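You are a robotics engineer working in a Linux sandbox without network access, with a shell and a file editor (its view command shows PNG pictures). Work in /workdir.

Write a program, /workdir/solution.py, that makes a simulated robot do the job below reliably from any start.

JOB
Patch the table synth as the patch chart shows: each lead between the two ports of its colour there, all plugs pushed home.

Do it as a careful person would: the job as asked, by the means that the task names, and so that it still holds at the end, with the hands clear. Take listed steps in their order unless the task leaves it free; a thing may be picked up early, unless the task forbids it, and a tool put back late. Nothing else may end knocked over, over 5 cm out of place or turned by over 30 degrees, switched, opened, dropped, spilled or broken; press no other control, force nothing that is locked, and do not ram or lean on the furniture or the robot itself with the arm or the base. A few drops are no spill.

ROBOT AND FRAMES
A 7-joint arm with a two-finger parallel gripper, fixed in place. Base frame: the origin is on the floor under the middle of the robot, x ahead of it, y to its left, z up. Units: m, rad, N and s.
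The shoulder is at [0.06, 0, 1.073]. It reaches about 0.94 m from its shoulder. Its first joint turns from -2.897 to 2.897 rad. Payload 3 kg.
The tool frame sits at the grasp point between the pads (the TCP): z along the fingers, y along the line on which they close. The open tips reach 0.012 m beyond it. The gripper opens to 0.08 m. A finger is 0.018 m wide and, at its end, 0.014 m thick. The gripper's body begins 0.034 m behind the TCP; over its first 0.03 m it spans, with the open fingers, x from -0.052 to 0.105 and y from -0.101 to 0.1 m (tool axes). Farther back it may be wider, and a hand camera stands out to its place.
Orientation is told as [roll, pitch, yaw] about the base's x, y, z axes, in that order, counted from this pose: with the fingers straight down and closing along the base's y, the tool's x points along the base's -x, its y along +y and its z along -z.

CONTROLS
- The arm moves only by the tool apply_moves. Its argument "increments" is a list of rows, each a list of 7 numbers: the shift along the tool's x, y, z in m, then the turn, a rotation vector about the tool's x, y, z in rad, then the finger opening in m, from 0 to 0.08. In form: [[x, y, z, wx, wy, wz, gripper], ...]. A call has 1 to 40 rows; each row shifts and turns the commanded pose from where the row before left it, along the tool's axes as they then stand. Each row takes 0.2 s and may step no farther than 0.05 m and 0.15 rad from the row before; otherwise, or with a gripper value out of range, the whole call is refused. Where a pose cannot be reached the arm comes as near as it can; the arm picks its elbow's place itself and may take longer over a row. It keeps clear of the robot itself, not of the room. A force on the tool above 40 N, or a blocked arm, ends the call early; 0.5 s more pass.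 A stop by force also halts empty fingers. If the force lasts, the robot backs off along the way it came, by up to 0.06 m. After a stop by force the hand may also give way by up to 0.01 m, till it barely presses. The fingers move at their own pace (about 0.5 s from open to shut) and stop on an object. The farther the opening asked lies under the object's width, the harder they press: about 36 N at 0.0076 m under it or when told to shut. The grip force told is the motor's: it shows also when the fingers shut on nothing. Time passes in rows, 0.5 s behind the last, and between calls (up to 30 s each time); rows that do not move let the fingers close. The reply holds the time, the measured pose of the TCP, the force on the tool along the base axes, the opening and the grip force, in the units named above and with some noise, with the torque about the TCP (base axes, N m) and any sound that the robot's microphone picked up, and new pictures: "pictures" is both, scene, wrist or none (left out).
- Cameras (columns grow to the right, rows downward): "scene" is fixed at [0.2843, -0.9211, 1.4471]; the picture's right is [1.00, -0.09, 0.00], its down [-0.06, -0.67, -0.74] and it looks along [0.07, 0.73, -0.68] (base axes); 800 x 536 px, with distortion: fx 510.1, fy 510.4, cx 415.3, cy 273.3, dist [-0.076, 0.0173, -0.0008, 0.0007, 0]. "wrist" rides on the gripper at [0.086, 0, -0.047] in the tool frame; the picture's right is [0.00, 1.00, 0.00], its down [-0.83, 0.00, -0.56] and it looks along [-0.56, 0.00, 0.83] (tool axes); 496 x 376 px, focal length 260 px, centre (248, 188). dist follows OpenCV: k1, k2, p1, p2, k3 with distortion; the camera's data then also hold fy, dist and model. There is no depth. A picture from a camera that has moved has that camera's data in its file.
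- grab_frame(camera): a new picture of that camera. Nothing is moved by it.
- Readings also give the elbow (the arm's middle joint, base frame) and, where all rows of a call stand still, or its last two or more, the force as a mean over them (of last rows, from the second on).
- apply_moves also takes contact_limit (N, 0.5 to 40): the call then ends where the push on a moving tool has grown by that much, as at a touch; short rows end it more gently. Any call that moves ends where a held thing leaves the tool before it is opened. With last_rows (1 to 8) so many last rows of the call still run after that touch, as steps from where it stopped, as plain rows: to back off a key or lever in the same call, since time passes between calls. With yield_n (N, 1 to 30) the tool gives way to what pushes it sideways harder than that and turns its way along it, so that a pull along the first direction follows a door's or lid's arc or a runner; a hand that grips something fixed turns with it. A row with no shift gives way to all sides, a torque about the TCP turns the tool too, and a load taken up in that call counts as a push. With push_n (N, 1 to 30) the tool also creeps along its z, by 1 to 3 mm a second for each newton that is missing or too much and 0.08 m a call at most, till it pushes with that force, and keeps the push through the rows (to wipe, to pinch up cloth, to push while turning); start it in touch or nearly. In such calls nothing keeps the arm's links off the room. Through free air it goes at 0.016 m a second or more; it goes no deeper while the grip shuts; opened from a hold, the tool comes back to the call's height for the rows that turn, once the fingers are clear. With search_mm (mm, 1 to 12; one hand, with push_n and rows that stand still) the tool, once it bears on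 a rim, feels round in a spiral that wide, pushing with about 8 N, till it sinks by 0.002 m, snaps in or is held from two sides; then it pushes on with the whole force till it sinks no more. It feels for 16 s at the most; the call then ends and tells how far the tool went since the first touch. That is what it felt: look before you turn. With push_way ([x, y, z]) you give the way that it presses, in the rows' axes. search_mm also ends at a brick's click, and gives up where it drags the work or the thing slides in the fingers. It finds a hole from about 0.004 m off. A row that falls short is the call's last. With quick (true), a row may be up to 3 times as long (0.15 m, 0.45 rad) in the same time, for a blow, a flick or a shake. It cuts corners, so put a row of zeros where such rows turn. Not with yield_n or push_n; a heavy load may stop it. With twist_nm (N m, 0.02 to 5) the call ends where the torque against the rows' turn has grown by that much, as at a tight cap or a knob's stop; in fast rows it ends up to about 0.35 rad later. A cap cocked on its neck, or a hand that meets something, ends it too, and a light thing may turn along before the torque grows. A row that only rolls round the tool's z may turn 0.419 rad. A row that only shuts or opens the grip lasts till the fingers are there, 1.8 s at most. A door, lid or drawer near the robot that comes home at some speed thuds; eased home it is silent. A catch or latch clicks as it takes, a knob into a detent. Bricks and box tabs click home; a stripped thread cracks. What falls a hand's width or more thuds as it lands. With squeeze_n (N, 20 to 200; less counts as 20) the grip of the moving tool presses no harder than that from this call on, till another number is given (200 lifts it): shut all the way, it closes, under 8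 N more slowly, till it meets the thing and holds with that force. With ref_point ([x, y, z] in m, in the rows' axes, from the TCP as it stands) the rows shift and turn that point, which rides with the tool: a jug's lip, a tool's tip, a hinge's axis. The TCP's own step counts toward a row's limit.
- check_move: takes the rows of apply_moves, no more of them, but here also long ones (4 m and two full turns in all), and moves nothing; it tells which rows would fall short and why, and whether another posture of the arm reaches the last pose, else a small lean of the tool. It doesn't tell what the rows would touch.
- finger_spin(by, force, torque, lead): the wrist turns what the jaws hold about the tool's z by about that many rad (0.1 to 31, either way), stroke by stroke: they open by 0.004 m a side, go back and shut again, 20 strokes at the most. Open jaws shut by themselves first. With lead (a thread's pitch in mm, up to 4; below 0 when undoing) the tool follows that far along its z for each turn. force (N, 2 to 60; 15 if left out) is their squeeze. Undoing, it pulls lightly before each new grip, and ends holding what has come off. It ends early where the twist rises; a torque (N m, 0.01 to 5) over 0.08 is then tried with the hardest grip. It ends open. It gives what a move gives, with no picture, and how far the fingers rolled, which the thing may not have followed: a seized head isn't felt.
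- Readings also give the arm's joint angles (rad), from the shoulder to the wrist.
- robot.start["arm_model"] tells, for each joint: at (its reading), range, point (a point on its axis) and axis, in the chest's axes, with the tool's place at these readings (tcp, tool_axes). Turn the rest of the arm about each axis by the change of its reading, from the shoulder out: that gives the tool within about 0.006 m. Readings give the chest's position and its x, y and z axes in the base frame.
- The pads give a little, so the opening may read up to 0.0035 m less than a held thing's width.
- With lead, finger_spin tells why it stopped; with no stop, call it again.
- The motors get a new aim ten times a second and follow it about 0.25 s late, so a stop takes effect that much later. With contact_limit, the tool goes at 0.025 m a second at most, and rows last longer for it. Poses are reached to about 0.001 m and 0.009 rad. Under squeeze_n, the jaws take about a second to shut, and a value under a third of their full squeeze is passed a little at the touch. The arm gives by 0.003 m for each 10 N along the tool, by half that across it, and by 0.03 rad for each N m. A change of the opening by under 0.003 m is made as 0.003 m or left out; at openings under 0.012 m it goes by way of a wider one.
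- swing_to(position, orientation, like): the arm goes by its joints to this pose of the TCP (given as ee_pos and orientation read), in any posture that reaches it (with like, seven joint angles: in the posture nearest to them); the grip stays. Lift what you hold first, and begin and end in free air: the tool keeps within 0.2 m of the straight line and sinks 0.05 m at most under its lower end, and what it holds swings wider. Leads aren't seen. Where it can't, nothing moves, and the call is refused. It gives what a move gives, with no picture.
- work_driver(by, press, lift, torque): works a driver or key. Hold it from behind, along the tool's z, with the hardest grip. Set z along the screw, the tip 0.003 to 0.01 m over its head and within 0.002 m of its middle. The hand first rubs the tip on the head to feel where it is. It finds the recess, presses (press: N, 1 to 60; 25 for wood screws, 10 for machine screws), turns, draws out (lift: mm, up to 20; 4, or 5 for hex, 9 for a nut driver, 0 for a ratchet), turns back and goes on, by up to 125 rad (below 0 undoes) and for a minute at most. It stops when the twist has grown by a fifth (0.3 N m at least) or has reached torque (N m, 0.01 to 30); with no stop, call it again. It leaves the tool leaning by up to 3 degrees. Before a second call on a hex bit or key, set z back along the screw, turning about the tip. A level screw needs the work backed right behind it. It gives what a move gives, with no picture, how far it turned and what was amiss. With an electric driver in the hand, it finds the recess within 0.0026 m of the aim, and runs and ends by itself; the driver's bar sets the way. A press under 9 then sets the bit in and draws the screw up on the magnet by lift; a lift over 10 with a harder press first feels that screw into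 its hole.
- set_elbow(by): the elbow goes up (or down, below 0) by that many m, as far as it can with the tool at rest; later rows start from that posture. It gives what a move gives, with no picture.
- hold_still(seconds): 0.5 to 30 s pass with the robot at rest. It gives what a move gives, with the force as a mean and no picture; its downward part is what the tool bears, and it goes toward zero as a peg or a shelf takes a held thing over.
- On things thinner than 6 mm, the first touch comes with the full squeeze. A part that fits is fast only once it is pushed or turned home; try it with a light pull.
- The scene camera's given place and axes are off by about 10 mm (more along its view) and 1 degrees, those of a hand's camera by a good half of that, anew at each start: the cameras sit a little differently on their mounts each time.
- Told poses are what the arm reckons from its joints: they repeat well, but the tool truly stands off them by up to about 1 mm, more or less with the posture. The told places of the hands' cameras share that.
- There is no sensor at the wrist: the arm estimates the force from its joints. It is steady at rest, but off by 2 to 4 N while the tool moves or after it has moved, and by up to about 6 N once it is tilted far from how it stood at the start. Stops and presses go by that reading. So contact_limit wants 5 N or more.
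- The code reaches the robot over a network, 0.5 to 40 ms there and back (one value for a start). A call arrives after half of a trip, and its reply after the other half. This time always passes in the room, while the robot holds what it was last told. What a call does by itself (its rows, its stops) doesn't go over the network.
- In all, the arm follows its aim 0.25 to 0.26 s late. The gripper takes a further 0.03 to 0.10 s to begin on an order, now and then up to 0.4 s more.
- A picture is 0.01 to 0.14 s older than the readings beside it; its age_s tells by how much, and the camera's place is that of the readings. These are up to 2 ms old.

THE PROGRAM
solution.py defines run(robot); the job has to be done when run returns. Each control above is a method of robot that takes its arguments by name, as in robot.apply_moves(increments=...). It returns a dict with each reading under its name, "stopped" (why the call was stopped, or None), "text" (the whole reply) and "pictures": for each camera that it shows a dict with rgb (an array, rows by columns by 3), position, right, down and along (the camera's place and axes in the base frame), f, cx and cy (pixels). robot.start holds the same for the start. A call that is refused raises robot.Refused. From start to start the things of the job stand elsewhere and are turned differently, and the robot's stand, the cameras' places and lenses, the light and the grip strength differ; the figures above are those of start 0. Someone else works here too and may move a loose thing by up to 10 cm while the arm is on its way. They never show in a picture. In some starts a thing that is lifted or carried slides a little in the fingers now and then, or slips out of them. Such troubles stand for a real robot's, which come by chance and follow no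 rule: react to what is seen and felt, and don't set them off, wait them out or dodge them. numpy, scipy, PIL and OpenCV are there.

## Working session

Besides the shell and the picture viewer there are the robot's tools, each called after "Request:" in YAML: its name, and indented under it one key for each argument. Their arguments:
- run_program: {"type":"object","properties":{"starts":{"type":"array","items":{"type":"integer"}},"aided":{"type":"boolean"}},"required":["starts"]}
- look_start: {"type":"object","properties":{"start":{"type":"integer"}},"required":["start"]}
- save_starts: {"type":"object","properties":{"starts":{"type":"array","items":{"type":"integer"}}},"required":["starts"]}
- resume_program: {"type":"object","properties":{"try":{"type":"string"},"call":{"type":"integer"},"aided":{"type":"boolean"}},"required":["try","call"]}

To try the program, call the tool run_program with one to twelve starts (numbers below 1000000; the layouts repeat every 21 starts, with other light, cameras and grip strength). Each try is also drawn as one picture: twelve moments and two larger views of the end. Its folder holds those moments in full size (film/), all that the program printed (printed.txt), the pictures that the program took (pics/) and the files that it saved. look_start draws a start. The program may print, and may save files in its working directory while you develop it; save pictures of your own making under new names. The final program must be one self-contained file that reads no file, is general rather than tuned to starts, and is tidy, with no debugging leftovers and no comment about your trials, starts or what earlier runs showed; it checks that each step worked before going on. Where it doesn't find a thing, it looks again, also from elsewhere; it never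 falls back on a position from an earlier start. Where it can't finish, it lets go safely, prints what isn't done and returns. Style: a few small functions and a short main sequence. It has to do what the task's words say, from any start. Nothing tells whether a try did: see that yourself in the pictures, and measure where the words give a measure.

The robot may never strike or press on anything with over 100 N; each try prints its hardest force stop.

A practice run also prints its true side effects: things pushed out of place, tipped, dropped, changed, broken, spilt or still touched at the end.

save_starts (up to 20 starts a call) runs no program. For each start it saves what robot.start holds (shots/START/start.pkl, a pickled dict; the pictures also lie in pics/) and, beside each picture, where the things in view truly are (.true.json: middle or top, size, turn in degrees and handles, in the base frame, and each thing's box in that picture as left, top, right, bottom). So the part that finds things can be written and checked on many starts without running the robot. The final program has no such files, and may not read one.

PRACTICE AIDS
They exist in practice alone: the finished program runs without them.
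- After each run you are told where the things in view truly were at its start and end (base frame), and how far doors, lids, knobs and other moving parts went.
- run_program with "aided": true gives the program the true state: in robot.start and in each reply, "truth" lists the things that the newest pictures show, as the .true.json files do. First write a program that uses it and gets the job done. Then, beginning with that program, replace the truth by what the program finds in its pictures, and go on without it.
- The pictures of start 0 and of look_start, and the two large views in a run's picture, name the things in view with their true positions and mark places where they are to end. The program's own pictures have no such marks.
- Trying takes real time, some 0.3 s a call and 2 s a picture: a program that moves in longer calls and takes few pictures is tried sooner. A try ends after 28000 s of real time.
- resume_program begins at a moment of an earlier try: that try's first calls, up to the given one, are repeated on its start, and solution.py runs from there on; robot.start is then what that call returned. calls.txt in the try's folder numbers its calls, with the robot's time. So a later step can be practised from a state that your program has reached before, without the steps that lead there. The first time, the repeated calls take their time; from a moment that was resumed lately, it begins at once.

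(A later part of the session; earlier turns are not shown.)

```bash
cd /workdir && cat build.sh && wc -l src/*.py && cat src/a_geo.py src/b_see.py
```

```text
#!/bin/bash
# build.sh [clean|extra files]
cd /workdir
cat src/a_geo.py src/b_see.py src/c_plug.py src/d_arm.py src/e_job.py > sol.py
if [ "$1" = clean ]; then cp sol.py solution.py; else cat sol.py "$@" src/z_dbg.py > solution.py; fi
python3 -c "import ast;ast.parse(open('solution.py').read())"
  145 src/a_geo.py
  192 src/b_see.py
  108 src/c_plug.py
  138 src/d_arm.py
  495 src/e_job.py
   65 src/z_dbg.py
 1143 total
"""Patches the table synth as its chart shows.

Each plug is picked off the table, turned upright in the fingers against the synth's end wall and pushed
into its port till it snaps. A pose is [x, y, z, roll, pitch, yaw]; the panel's x points away from the
robot, its y to the left.
"""
from itertools import product

import cv2
import numpy as np
from scipy.optimize import least_squares
from scipy.spatial.transform import Rotation

UP = np.array([0.0, 0.0, 1.0])
RANDOM = np.random.default_rng(0)

PORTS = list(product(range(6), range(3)))                     # column from the left, row from the back
GRID = np.array([[1 - row, 2.5 - column, 0] for column, row in PORTS])
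PORT_PITCH, SYNTH_HEIGHT, END_WALL = 0.048, 0.045, 0.160
CHART_PITCH, CHART_RISE, CHART_LEAN = 0.045, 0.1545, np.radians(60)
CORD_LENGTH, BARREL_RADIUS, PIN_RADIUS = 0.36, 0.007, 0.00315
HUES = {"red": (-3, 22), "orange": (-54, 16), "yellow": (-86, 13),
        "green": (-140, 32), "blue": (127, 28), "purple": (60, 28)}      # middle and half width, degrees
BACK, TO_TIP = 0.004, 0.051                                   # from the grasp to the barrel's middle and the pin's tip
CREEP = 0.0059                                                # how far a plug creeps in the fingers as it is turned
LAID_OUT, TETHER = 0.245, 0.265                               # from a lead's first port to its other plug: laid, at most
SHOULDER, WRIST_MIDDLE = np.array([0.06, 0, 1.073]), 0.78     # the wrist turns 2.86 rad either way from its middle
OPEN, EASED, SHUT = 0.08, 0.023, 0.0                          # finger openings


class Trouble(Exception):
    """A step did not work out."""


class Awkward(Trouble):
    """A plug cannot be taken where it lies."""


# ---------------------------------------------------------------- geometry

class Frame:
    def __init__(self, origin, axes):
        self.origin, self.axes = np.asarray(origin, float), axes
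        self.yaw = np.arctan2(axes[1, 0], axes[0, 0])

    def out(self, local):
        return self.origin + np.asarray(local) @ self.axes.T

    def into(self, world):
        return (np.asarray(world) - self.origin) @ self.axes


def turn(vector):
    return Rotation.from_rotvec(vector).as_matrix()


def level(origin, yaw=0.0):
    return Frame(origin, turn(yaw * UP))


def tool(pose):
    return Frame(pose[:3], Rotation.from_euler("xyz", pose[3:]).as_matrix() * [-1, 1, -1])


def placing(local, point, yaw, pitch=0.0, roll=0.0):
    """The pose that brings a point of the tool frame to a point of the room, in the wrist's range of yaw."""
    middle = bearing(point - SHOULDER) + WRIST_MIDDLE
    angles = [roll, pitch, middle + wrap(yaw - middle)]
    return np.r_[point - tool(np.r_[0, 0, 0, angles]).out(local), angles]


def looking(point, distance, yaw, pitch):
    """The pose from which the hand camera shows a point clear of the fingers."""
    seen = np.array([0.086, 0, -0.047]) + distance * np.array([-0.5, 0, 0.866])
    return within_reach(placing(seen, point, easy_yaw(yaw, point), pitch))


def easy_yaw(yaw, point):
    """The nearest yaw that keeps the wrist well off its stops at this point."""
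    middle = bearing(point - SHOULDER) + WRIST_MIDDLE
    return middle + np.clip(wrap(yaw - middle), -2.2, 2.2)


def stretch(pose):
    """How far the wrist is from the shoulder; the arm manages 0.21 to 0.72 m."""
    x, y, z = tool(pose).into(SHOULDER)
    return np.hypot(np.hypot(x, y) - 0.088, z + 0.207)


def within_reach(pose):
    """The pose, shifted toward or away from the robot till it is easy to reach."""
    away = np.r_[heading(bearing(pose[:3] - SHOULDER)), 0, 0, 0]
    shifted = (pose + shift * away for shift in sorted(np.arange(-20, 13) * 0.01, key=abs))
    return next((pose for pose in shifted if 0.245 < stretch(pose) < 0.69), pose)


def hanging(point, yaw):
    """A pose that dangles a lead from a point; the fingers lean outward where that is far."""
    lean = 0.6 * ramp(stretch(np.r_[point, 0, 0, yaw]), 0.62, 0.76)
    aside = bearing(point - SHOULDER) - yaw
    return within_reach(placing(np.zeros(3), point, easy_yaw(yaw, point), -lean * np.cos(aside), lean * np.sin(aside)))


def raised(pose, by):
    return pose + np.r_[by * UP, 0, 0, 0]


def heading(azimuth, rise=0.0):
    return np.stack([np.cos(azimuth) * np.cos(rise), np.sin(azimuth) * np.cos(rise), np.sin(rise) + 0 * azimuth], -1)


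def bearing(vector):
    return np.arctan2(vector[1], vector[0])


def wrap(angle):
    return (angle + np.pi) % (2 * np.pi) - np.pi


def length(vectors):
    return np.linalg.norm(vectors, axis=-1)


def ramp(x, low, high):
    return np.clip((x - low) / (high - low), 0, 1)


def both(*values):
    return np.r_[values, -np.array(values)]


def lattice(frame, half, step):
    u, v = (np.arange(-round(h / step), round(h / step) + 1) * step for h in half)
    return frame.out(np.stack([*np.meshgrid(u, v, indexing="ij"), np.zeros((len(u), len(v)))], -1))


def climb(score, start, spread, rounds=12, tries=60):
    """Maximises score, which rates many rows of parameters at once, by shrinking random steps."""
    best = np.array(start, float)
    for k in range(rounds):
        near = best + RANDOM.normal(size=(tries, len(best))) * spread * 0.8 ** k * (np.arange(tries) > 0)[:, None]
        best = near[np.argsort(-score(near))[:5]].mean(0)
    return float(score(best[None])[0]), best


# ---------------------------------------------------------------- pictures

class View:
    """A hand camera's picture; mount is the camera's shift and turn from where it is said to sit."""

    def __init__(self, picture, mount):
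        self.picture, self.rgb = picture, np.asarray(picture["rgb"])
        axes = np.array([picture["right"], picture["down"], picture["along"]], float).T
        self.camera = Frame(picture["position"] + axes @ mount[:3], axes @ turn(mount[3:]))

    def pixel(self, points):
        seen = self.camera.into(points)
        flat = seen[..., :2] / np.maximum(seen[..., 2:], 1e-3)
        return flat * self.picture["f"] + [self.picture["cx"] - 0.5, self.picture["cy"] - 0.5]

    def sample(self, image, points, outside=0):
        pixels = self.pixel(points).astype(np.float32)
        return cv2.remap(image, pixels[..., 0], pixels[..., 1], cv2.INTER_LINEAR, borderValue=(outside,) * 3)


def smooth(image, sigma):
    return cv2.GaussianBlur(image, (0, 0), sigma)


def peaks(score, least, apart):
    top = (score >= cv2.dilate(score, np.ones((apart, apart), np.uint8))) & (score > least)
    return tuple(np.argwhere(top)[np.argsort(-score[top])].T)


def log_grey(rgb):
    return np.log(rgb.astype(np.float32).mean(-1) + 8)


def tint(rgb, white):
    """Hue in degrees, saturation and brightness, on log scales counted from white."""
    c = np.log(np.asarray(rgb, np.float32) + 10) - np.log(np.float32(white) + 10)
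    u, v = c[..., 0] - c[..., 1], c[..., 2] - c[..., 1]
    return np.degrees(np.arctan2(v, u)), np.hypot(u, v), c.max(-1)


def hue_gap(hue, colour):
    return abs((hue - HUES[colour][0] + 180) % 360 - 180)


def likeness(rgb, white, colour):
    """How well each pixel fits a lead's colour, from 0 to 1."""
    hue, saturation, brightness = tint(smooth(rgb, 0.6), white)
    if colour == "white":
        return ramp(saturation, 0.42, 0.16) * ramp(brightness, -0.75, -0.35)
    like = ramp(hue_gap(hue, colour) / HUES[colour][1], 1.4, 0.8) * ramp(brightness, -1.7, -1.2)
    if colour == "orange":                                    # wood has the same hue, but glows less
        wood = np.float32((hue_gap(hue, colour) < 18) & (saturation > 0.35) & (brightness > -0.8))
        glow = saturation + brightness
        usual = cv2.blur(glow * wood, (91, 91)) / (cv2.blur(wood, (91, 91)) + 0.01)
        return like * ramp(glow - np.clip(usual, 0.2, 0.6), 0.08, 0.36) * ramp(saturation, 0.4, 0.6)
    return like * (ramp(saturation, 0.6, 0.95) if colour == "yellow" else ramp(saturation, 0.3, 0.65))


# ---------------------------------------------------------------- the panel and the chart in pictures

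def ring_score(top, step):
    """How much each place of a picture from above looks like the middle of a port's dark ring."""
    grey = smooth(log_grey(top), 0.5)
    paper = cv2.morphologyEx(grey, cv2.MORPH_CLOSE, np.ones((2 * int(0.0125 / step) + 1,) * 2, np.uint8))
    dark = ramp(paper - grey, 0, 0.3)
    n = int(0.014 / step) + 1
    i, j = np.mgrid[-n:n + 1, -n:n + 1] * step
    sectors = []
    for angle in np.arange(8) * np.pi / 4:
        wedge = np.maximum(np.cos(np.arctan2(j, i) - angle) - 0.8, 0)
        inner, outer = wedge * (abs(np.hypot(i, j) - 0.0065) < 0.002), wedge * (abs(np.hypot(i, j) - 0.0118) < 0.0017)
        sectors.append(cv2.filter2D(dark, -1, np.float32(inner / inner.sum() - outer / outer.sum())))
    return np.sort(sectors, 0)[1:5].mean(0)


def has_header(view, panel):
    """Whether the black band with paper on both sides runs behind the ports."""
    before, band, behind = (view.sample(view.rgb, lattice(Frame(panel.out([x, 0, 0]), panel.axes), (0.004, 0.13), 0.002))
                            for x in (0.062, 0.086, 0.1))
    paper = np.percentile(before.min(-1), 70)
    return np.percentile(band.max(-1), 25) < 0.8 * paper and np.percentile(behind.min(-1), 80) > 0.75 * paper


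def find_port_grid(view, height, least):
    """The frame, scaled to fit, in which at least so many ports show at about this height; else None."""
    eye, axis = view.camera.origin, view.camera.axes[:, 2]
    points = lattice(level(eye + axis * (height - eye[2]) / axis[2]), (0.45, 0.45), 0.0015)
    top = view.sample(view.rgb, points)
    pale = cv2.blur(cv2.cvtColor(top, cv2.COLOR_RGB2HSV)[..., 1], (15, 15)) <= 100
    rings = points[peaks(ring_score(top, 0.0015) * pale, 0.15, 15)][:60]
    most, best = least, None
    for a, b, row in product(rings, rings, (-1, 0, 1)):
        scale = length(a - b) / (5 * PORT_PITCH)
        if abs(scale - 1) < 0.125:
            axes = turn((bearing(a - b) - np.pi / 2) * UP) * scale
            grid = Frame((a + b) / 2 + axes[:, 0] * row * PORT_PITCH, axes)
            miss = length(grid.out(GRID * PORT_PITCH)[:, None] - rings).min(1)
            votes = np.maximum(1 - (miss / 0.007) ** 2, 0).sum()
            if votes > most and has_header(view, grid):
                most, best = votes, grid
    return best


def ring_pixels(view, panel, reach):
    """The pixels of the middles of those rings that show within reach of their places, by port number."""
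    rays, radii = heading(np.arange(32) * np.pi / 16), np.arange(0.0058, 0.0126, 0.0002)
    grey, found = log_grey(view.rgb), {}
    for number, place in enumerate(panel.out(GRID * PORT_PITCH)):
        points = lattice(level(place), (reach + 0.02,) * 2, 0.001)
        score = ring_score(view.sample(view.rgb, points), 0.001)[20:-20, 20:-20]
        middle = points[20:-20, 20:-20].reshape(-1, 3)[score.argmax()]
        profile = view.sample(grey, middle + rays[:, None] * radii[:, None], np.nan)
        rise = np.maximum(np.nan_to_num(profile[:, 4:] - profile[:, :-4]), 0) ** 2
        rise *= (rise > 0.3 * rise.max(1, keepdims=True)) * (np.ptp(profile, axis=1, keepdims=True) < 0.7)
        clear = rise.max(1) > 0.001
        if score.max() < 0.15 or clear.sum() < 20:
            continue
        rim = rise[clear] @ radii[2:-2] / rise[clear].sum(1)
        terms, weights = np.c_[rays[clear, :2], np.ones(len(rim))], np.ones(len(rim))
        for _ in range(8):
            circle = np.linalg.lstsq(terms * weights[:, None], rim * weights, rcond=None)[0]
            weights = 1 / (1 + ((terms @ circle - rim) / 0.0005) ** 2)
        if weights.sum() > 16 and abs(circle[2] - 0.009) < 0.0015:
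            found[number] = view.pixel(middle + [*circle[:2], 0])
    return found


def fit_panel(shots, panel, mount, slack):
    """The panel's frame and the camera's mount that explain the rings in the shots.

    slack tells how far the panel's x, y, z and yaw and the mount's six numbers may be off.
    """
    start = np.r_[panel.origin, panel.yaw, mount]

    def misses(change):
        x = start + change * slack
        ports = level(x[:3], x[3]).out(GRID * PORT_PITCH)
        rows = [View(picture, x[4:]).pixel(ports[list(rings)]) - list(rings.values()) for picture, rings in shots if rings]
        return np.r_[np.vstack(rows).ravel(), change]

    change = np.zeros(10)
    for pixels in (5, 0.5):
        change = least_squares(misses, change, loss="soft_l1", f_scale=pixels).x
    x = start + change * slack
    return level(x[:3], x[3]), x[4:]


def paper_white(view, panel):
    rgb = view.sample(view.rgb, lattice(panel, (0.06, 0.14), 0.004)).reshape(-1, 3)
    rgb = rgb[rgb.min(1) > 0]
    return np.median(rgb[rgb.sum(1) >= np.median(rgb.sum(1))], 0)


def find_chart(view, panel):
    """How well the chart fits, and its frame: from the middle of its foot, x up its face, y to its left."""
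    darkest = smooth(view.rgb.min(-1).astype(np.float32), 1)
    paper = cv2.blur(cv2.dilate(darkest, np.ones((25, 25), np.uint8)), (15, 15))
    ink = np.clip(1.1 - darkest / np.maximum(paper, 60), 0.2, 0.7)
    discs, across = GRID * CHART_PITCH + [CHART_RISE, 0, 0], np.linspace(-0.13, 0.13, 27)
    inked = [list(product(0.235 + both(0.004), across, [0])),
             (discs[:, None] + 0.004 * heading(np.arange(4) * np.pi / 2)).reshape(-1, 3)]
    blank = [list(product(0.235 + both(0.011), across, [0])),
             (discs[:, None] + 0.012 * heading(np.arange(2, 7) * np.pi / 4)).reshape(-1, 3),
             list(product(np.linspace(0.1, 0.24, 15), both(0.14, 0.15, 0.17), [0]))]
    lean, table = turn([0, -CHART_LEAN, 0]), panel.origin[2] - SYNTH_HEIGHT
    marks = np.vstack(inked + blank) @ lean.T
    weights = np.concatenate([np.full(len(part), sign / len(part)) for sign, parts in ((1, inked), (-1, blank)) for part in parts])

    def score(x, image=ink):
        points = marks @ turn(-x[:, 2:] * UP) + np.c_[x[:, :2], np.full(len(x), table)][:, None]
        return view.sample(image, points, 0.7) @ weights + 0.2

    tries = np.array([[*panel.out([x, y, 0])[:2], panel.yaw + yaw] for x, y, yaw in
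                      product(np.arange(0.12, 0.42, 0.008), np.arange(-0.24, 0.24, 0.012), np.arange(-0.6, 0.6, 0.05))])
    rough = np.concatenate([score(part, smooth(ink, 2)) for part in np.array_split(tries, 8)])
    fit, x = max((climb(score, x, [0.005, 0.008, 0.03]) for x in tries[np.argsort(-rough)[:20]]), key=lambda found: found[0])
    return fit, Frame([*x[:2], table], turn(x[2] * UP) @ lean)


def read_patch(view, chart):
    """The ports that the chart marks, by colour."""
    patch, circle = {}, heading(np.arange(16) * np.pi / 8)
    for port, disc in zip(PORTS, GRID * CHART_PITCH + [CHART_RISE, 0, 0]):
        inside, around = (view.sample(view.rgb, chart.out(disc + radius * circle)[None])[0] for radius in (0.003, 0.0125))
        hue, saturation, _ = tint(np.median(inside, 0), np.percentile(around, 75, axis=0))
        if saturation > 0.35:
            patch.setdefault(min(HUES, key=lambda colour: hue_gap(hue, colour)), []).append(port)
        elif np.median(inside) > 0.975 * np.percentile(around, 75):
            patch.setdefault("white", []).append(port)
    return patch
```

```bash
cd /workdir && cat src/c_plug.py src/d_arm.py
```

```text
# ---------------------------------------------------------------- plugs in pictures

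def strip(along, across, weight):
    s, t = np.meshgrid(np.arange(*along, 0.002), across)
    return np.c_[s.ravel(), t.ravel(), np.full(s.size, weight / s.size)]


# Where a plug's colour should and should not show: rows of (toward the pin, across, weight).
OUTLINE = np.vstack([strip((-0.015, 0.016), both(0.0015, 0.004, 0.0056), 0.65),
                     strip((-0.015, 0.016), both(0.0084, 0.0100), -0.45),
                     strip((0.0155, 0.016), both(0.001, 0.003, 0.005), 0.12),
                     strip((-0.0155, -0.015), both(0.003, 0.005), 0.08),
                     strip((0.0185, 0.023), both(0.001, 0.003, 0.005), -0.3),
                     strip((-0.023, -0.0185), both(0.0062, 0.0075), -0.15),
                     strip((-0.030, -0.019), both(0.0007), 0.15)])
CORD = np.vstack([strip((-0.011, 0.012), both(0.0007), 1), strip((-0.011, 0.012), both(0.004, 0.006), -1)])


def outline_score(sights, plugs, outline=OUTLINE):
    """How well plugs, rows of (barrel's x, y, z, pin's azimuth, rise), fit pairs of a view and its likeness."""
    middles, ways = plugs[:, :3], heading(plugs[:, 3], plugs[:, 4])
    along, across, weights = outline.T
    bulge = np.sqrt(np.maximum(BARREL_RADIUS ** 2 - across ** 2, 0)) * np.clip(along / 0.015, -1, 1)
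    scores = []
    for view, like in sights:
        rays = middles - view.camera.origin
        sides = np.cross(ways, rays)
        slant = np.minimum(abs((ways * rays).sum(1)) / length(sides), 2)
        points = (middles[:, None] + (along + slant[:, None] * bulge)[..., None] * ways[:, None]
                  + across[:, None] * (sides / length(sides)[:, None])[:, None])
        scores.append(view.sample(like, points) @ weights)
    return np.mean(scores, 0)


def fit_plug(sights, guess, table):
    """The score and the plug that fit best near the guess; lying flat on the table wins in doubt."""
    def flat(x):
        return np.c_[x[:, :2], np.full(len(x), table + BARREL_RADIUS), x[:, 2], np.zeros(len(x))]

    fits = []
    for start in (guess, guess * [1, 1, 1, 1, -1] + [0, 0, 0, np.pi, 0]):
        score, plug = climb(lambda x: outline_score(sights, x), start, [0.002, 0.002, 0.002, 0.1, 0.1])
        fits.append((score - 0.08, plug))
        score, plug = climb(lambda x: outline_score(sights, flat(x)), plug[[0, 1, 3]], [0.002, 0.002, 0.1], 10, 40)
        fits.append((score, flat(plug[None])[0]))
    return max(fits, key=lambda fit: fit[0])


def find_plugs(sights, table):
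    """The plugs that two views show, as (score, plug), the best first."""
    (view, like), (other_view, other_like) = sights
    eye = view.camera.origin
    points = lattice(level([*eye[:2], table + BARREL_RADIUS]), (0.45, 0.45), 0.002)
    top = view.sample(like, points)
    fits = []
    for spot in points[peaks(smooth(top, 2.2) - 0.6 * smooth(top, 9), 0.2, 5)][:14]:
        ray = spot + np.arange(-0.04, 0.09, 0.002)[:, None] * (eye - spot) / (eye - spot)[2]
        match = other_view.sample(smooth(other_like, 2.5) - 0.6 * smooth(other_like, 10), ray[None])[0]
        best = 0.2
        for middle, rises in ((spot, [0]), (ray[match.argmax()], [-1, -0.5, 0, 0.5, 1])):
            rise, azimuth, along, across = np.array(list(product(rises, np.arange(16) * np.pi / 8, both(0.003, 0.01), (-0.004, 0, 0.004)))).T
            tries = np.c_[middle + heading(azimuth, rise) * along[:, None] + heading(azimuth + np.pi / 2) * across[:, None], azimuth, rise]
            scores = outline_score(sights, tries)
            if scores.max() > best:
                best = scores.max()
                fits.append(fit_plug(sights, tries[scores.argmax()], table))
    found = []
    for score, plug in sorted(fits, key=lambda fit: -fit[0]):
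        gaps = [Frame(other[:3], turn(other[3] * UP) @ turn([0, -other[4], 0])).into(plug[:3]) for _, other in found]
        if score > 0.4 and all(abs(gap[0]) > 0.05 or length(gap[1:]) > 0.01 for gap in gaps):
            found.append((score, plug))
    return found


def find_cord(sights, middle, table):
    """Short stretches of a cord that three views show round a place, as rows like a plug's."""
    floor = lattice(level([*middle[:2], table]), (0.18, 0.18), 0.003).reshape(-1, 3)
    points = floor + np.arange(0.002, 0.14, 0.003)[:, None, None] * UP
    shown = np.min([view.sample(smooth(like, 1) - smooth(like, 6), points) for view, like in sights], 0)
    points = left = points[shown > 0.15][np.argsort(-shown[shown > 0.15])]
    fits = []
    while len(left) and len(fits) < 80:
        near, left = points[length(points - left[0]) < 0.012], left[length(left - left[0]) > 0.012]
        way = np.linalg.svd(near - near.mean(0), full_matrices=False)[2][0]
        guess = [*near.mean(0), bearing(way), np.arctan2(way[2], length(way[:2]))]
        fits.append(climb(lambda x: outline_score(sights, x, CORD), guess, [0.0015] * 3 + [0.25] * 2, 8, 30))
    return [piece for score, piece in fits if min(outline_score([sight], piece[None], CORD) for sight in sights) > 0.4]


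def find_pin(shots, x):
    """Where the held pin shows on the plane at this x of the tool frame: its clearness and its tip's y and z.

    The pin has two long edges and an end, and it stays the same while the ground behind it changes.
    """
    step = 0.00025
    ys, zs = np.arange(-27, 28) * step, np.arange(0.012, 0.11, step)
    plane = np.stack([np.full((len(zs), len(ys)), x), *np.meshgrid(ys, zs)], -1)
    images = np.log([view.sample(view.rgb, hand.out(plane)).astype(np.float32) + 10 for view, hand in shots])
    across = ramp(length(images[:, :, 8:] - images[:, :, :-8]), 0.03, 0.3)
    along = ramp(length(np.roll(images, 6, 1) - np.roll(images, -6, 1)), 0.03, 0.3).mean(0)
    same = ramp(np.ptp(images, axis=0).mean(-1), 0.3, 0.08)
    along, same = (cv2.blur(image, (15, 1))[:, 16:-17] for image in (along, same))
    totals = np.cumsum(np.median(np.minimum(across[:, :, 25:], across[:, :, :-25]), 0) + 0.5 * same - 0.65, 0)
    score = ((totals - np.minimum.accumulate(totals)) / 96 + 0.14 * along) * (zs > 0.04)[:, None]
    row, column = np.unravel_index(score.argmax(), score.shape)
    return score.max(), ys[column] + 16.5 * step, zs[row]


# ---------------------------------------------------------------- the arm

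class Arm:
    def __init__(self, robot):
        self.robot, self.opening, self.mount, self.snapped = robot, OPEN, np.zeros(6), False
        self.note(robot.start)

    def note(self, reading):
        self.reading = reading
        self.snapped |= "snap" in str(reading.get("heard"))
        self.pose = placing(np.zeros(3), np.array(reading["ee_pos"]), *reading["orientation"][::-1])
        if reading is not self.robot.start:
            self.pose[5] = self.yaw + wrap(self.pose[5] - self.yaw)
        self.yaw = self.pose[5]
        return reading

    def rows(self, poses, step, swing=0.13):
        rows, last = [], self.pose
        for pose in poses:
            count = int(max(length((pose - last)[:3]) / step, abs(pose - last)[3:].sum() / swing)) + 1
            frames = [tool(last + (pose - last) * k / count) for k in range(count + 1)]
            rows += [[*a.into(b.origin), *Rotation.from_matrix(a.axes.T @ b.axes).as_rotvec()] for a, b in zip(frames, frames[1:])]
            last = pose
        return rows

    def send(self, rows, **options):
        """Runs rows of six numbers; tells whether they ran to their end."""
        for first in range(0, len(rows), 40):
            increments = [[*map(float, row), self.opening] for row in rows[first:first + 40]]
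            self.yaw -= sum(row[5] for row in increments)
            if self.note(self.robot.apply_moves(increments=increments, **options))["stopped"]:
                return False
        return True

    def go(self, *poses, step=0.04, **options):
        return self.send(self.rows(poses, step) + [[0] * 6], **options)

    def arrived(self, pose, slack):
        return length((pose - self.pose)[:3]) < slack and abs(pose - self.pose)[3:].max() < 20 * slack

    def settle(self, pose):
        for _ in range(3):
            if not self.arrived(pose, 0.0006):
                self.go(pose)
        if not self.arrived(pose, 0.004):
            raise Trouble("the arm falls short of a pose")

    def unwind(self):
        """Undoes a twist of the upper arm against the shoulder, high up where the two turn about one axis."""
        joints, facing = list(self.reading["joint angles"]), bearing(self.pose[:3] - SHOULDER)
        if abs(joints[2]) > 0.9:
            pose = np.r_[SHOULDER + 0.56 * heading(facing) + 0.08 * UP, 0, 0, facing + WRIST_MIDDLE]
            self.go(within_reach(np.r_[self.pose[:2], pose[2:]]), pose)
            joints = self.reading["joint angles"]
            self.note(self.robot.swing_to(position=self.reading["ee_pos"], orientation=self.reading["orientation"],
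                                          like=[float(facing), 0, 0, joints[3], 0, joints[5], -WRIST_MIDDLE]))

    def rise(self, by, step=0.02, **options):
        return self.go(raised(self.pose, by), step=step, **options)

    def feel(self, pose, force=6, step=0.005):
        """Goes slowly to the pose; tells whether it got there without a touch."""
        return self.go(pose, step=step, contact_limit=force)

    def press(self, force, *poses):
        """Presses down while going slowly to the poses, or else while giving way sideways; tells whether it sank."""
        before = self.pose[2]
        options = dict(push_n=force, push_way=(-UP @ tool(self.pose).axes).tolist(), **({} if poses else {"yield_n": 3}))
        self.send(self.rows(poses, 0.001) or [[0] * 6] * 5, **options)
        return before - self.pose[2] > 0.001

    def ease(self):
        self.rise(0.0003 * max(self.reading["force"][2], 0))

    def reaches(self, *poses):
        rows = [[*map(float, row), self.opening] for row in self.rows(poses, 0.3, 0.8)]
        return "would fall short" not in self.robot.check_move(increments=rows)

    def grip(self, opening, **options):
        self.opening = opening
        self.send([[0] * 6] * 5, **options)

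    def holds_plug(self):
        return self.opening == SHUT and 0.0108 < self.reading["gripper_width"] < 0.0152

    def look(self):
        return View(self.robot.grab_frame(camera="wrist")["pictures"]["wrist"], self.mount)


def shell(low, high, spacing):
    """Points on the faces of a box."""
    points = np.array(list(product(*(np.linspace(a, b, int((b - a) / spacing) + 2) for a, b in zip(low, high)))))
    return points[((points == low) | (points == high)).any(1)]


HAND = np.vstack([shell([-0.032, -0.103, -0.13], [0.032, 0.103, -0.034], 0.01),      # body
                  shell([-0.052, -0.03, -0.085], [-0.032, 0.03, -0.042], 0.01),      # connector
                  shell([0.032, -0.018, -0.09], [0.11, 0.018, -0.043], 0.01),        # camera
                  shell([0.11, -0.018, -0.09], [0.124, 0.018, -0.055], 0.01),
                  shell([-0.055, -0.055, -0.3], [0.055, 0.055, -0.13], 0.03)])       # wrist
FINGER = shell([-0.009, 0, -0.034], [0.009, 0.014, 0.012], 0.007)
FINGER[:, 1] *= 1 + 0.85 * ramp(FINGER[:, 2], 0.006, -0.034)


def fingers(opening):
    one = FINGER + [0, opening / 2, 0]
    return np.vstack([one, one * [1, -1, 1]])


def standing(pose, opening, height):
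    """The pose, raised or lowered till the fingers' lowest point is at this height."""
    return raised(pose, height - tool(pose).out(fingers(opening))[:, 2].min())


def plug_grasps(plugs):
    """Ways to take plugs, as (cost, pose, opening, plug, (held point and pin's way in the tool frame))."""
    for plug, flip, pitch, roll, skew in product(plugs, (0, 1), (0.35, 0.17, 0, -0.17), (0, -0.1, 0.1), (0, *both(0.25, 0.5))):
        way, opening = heading(plug[3], plug[4]), EASED + 0.018 * abs(skew)
        point = plug[:3] - BACK * way
        pose = standing(placing(np.zeros(3), point, plug[3] + np.pi * (1 - flip) + skew, pitch, roll), opening, point[2] - BARREL_RADIUS + 0.0015)
        held_way = (way @ tool(pose).axes) * [1, 0, 1]
        dip = np.arctan2(held_way[2], abs(held_way[0]))
        if dip > -0.03:
            cost = flip + abs(dip - 0.35) + 4 * abs(roll) + 2.5 * abs(skew)
            yield cost, pose, opening, plug, (tool(pose).into(point) * [1, 0, 1], held_way / length(held_way))


def cord_grasps(pieces, floors, ends):
    """Ways to pinch a cord near one of its ends, as (cost, pose, opening, length that will hang, hand's yaw on the end)."""
    for (piece, floor), flip, pitch, roll in product(zip(pieces, floors), (0, 1), (0, 0.3, -0.3), (0, 0.3, -0.3)):
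        gap = min((end - piece[:3] for end in ends), key=length)
        azimuth = piece[3] + np.pi * (gap @ heading(piece[3], piece[4]) < 0)
        pose = placing(np.zeros(3), piece[:3], azimuth + np.pi * flip, pitch, roll)
        if roll == 0 or piece[2] > floor + 0.02:
            cost = 15 * abs(length(gap) - 0.055) + abs(piece[4]) + abs(pitch) + abs(roll) + 0.3 * flip
            yield cost, standing(pose, 0.014, max(piece[2] - 0.008, floor + 0.0015)), 0.014, length(gap) + 0.055, np.pi * flip
```

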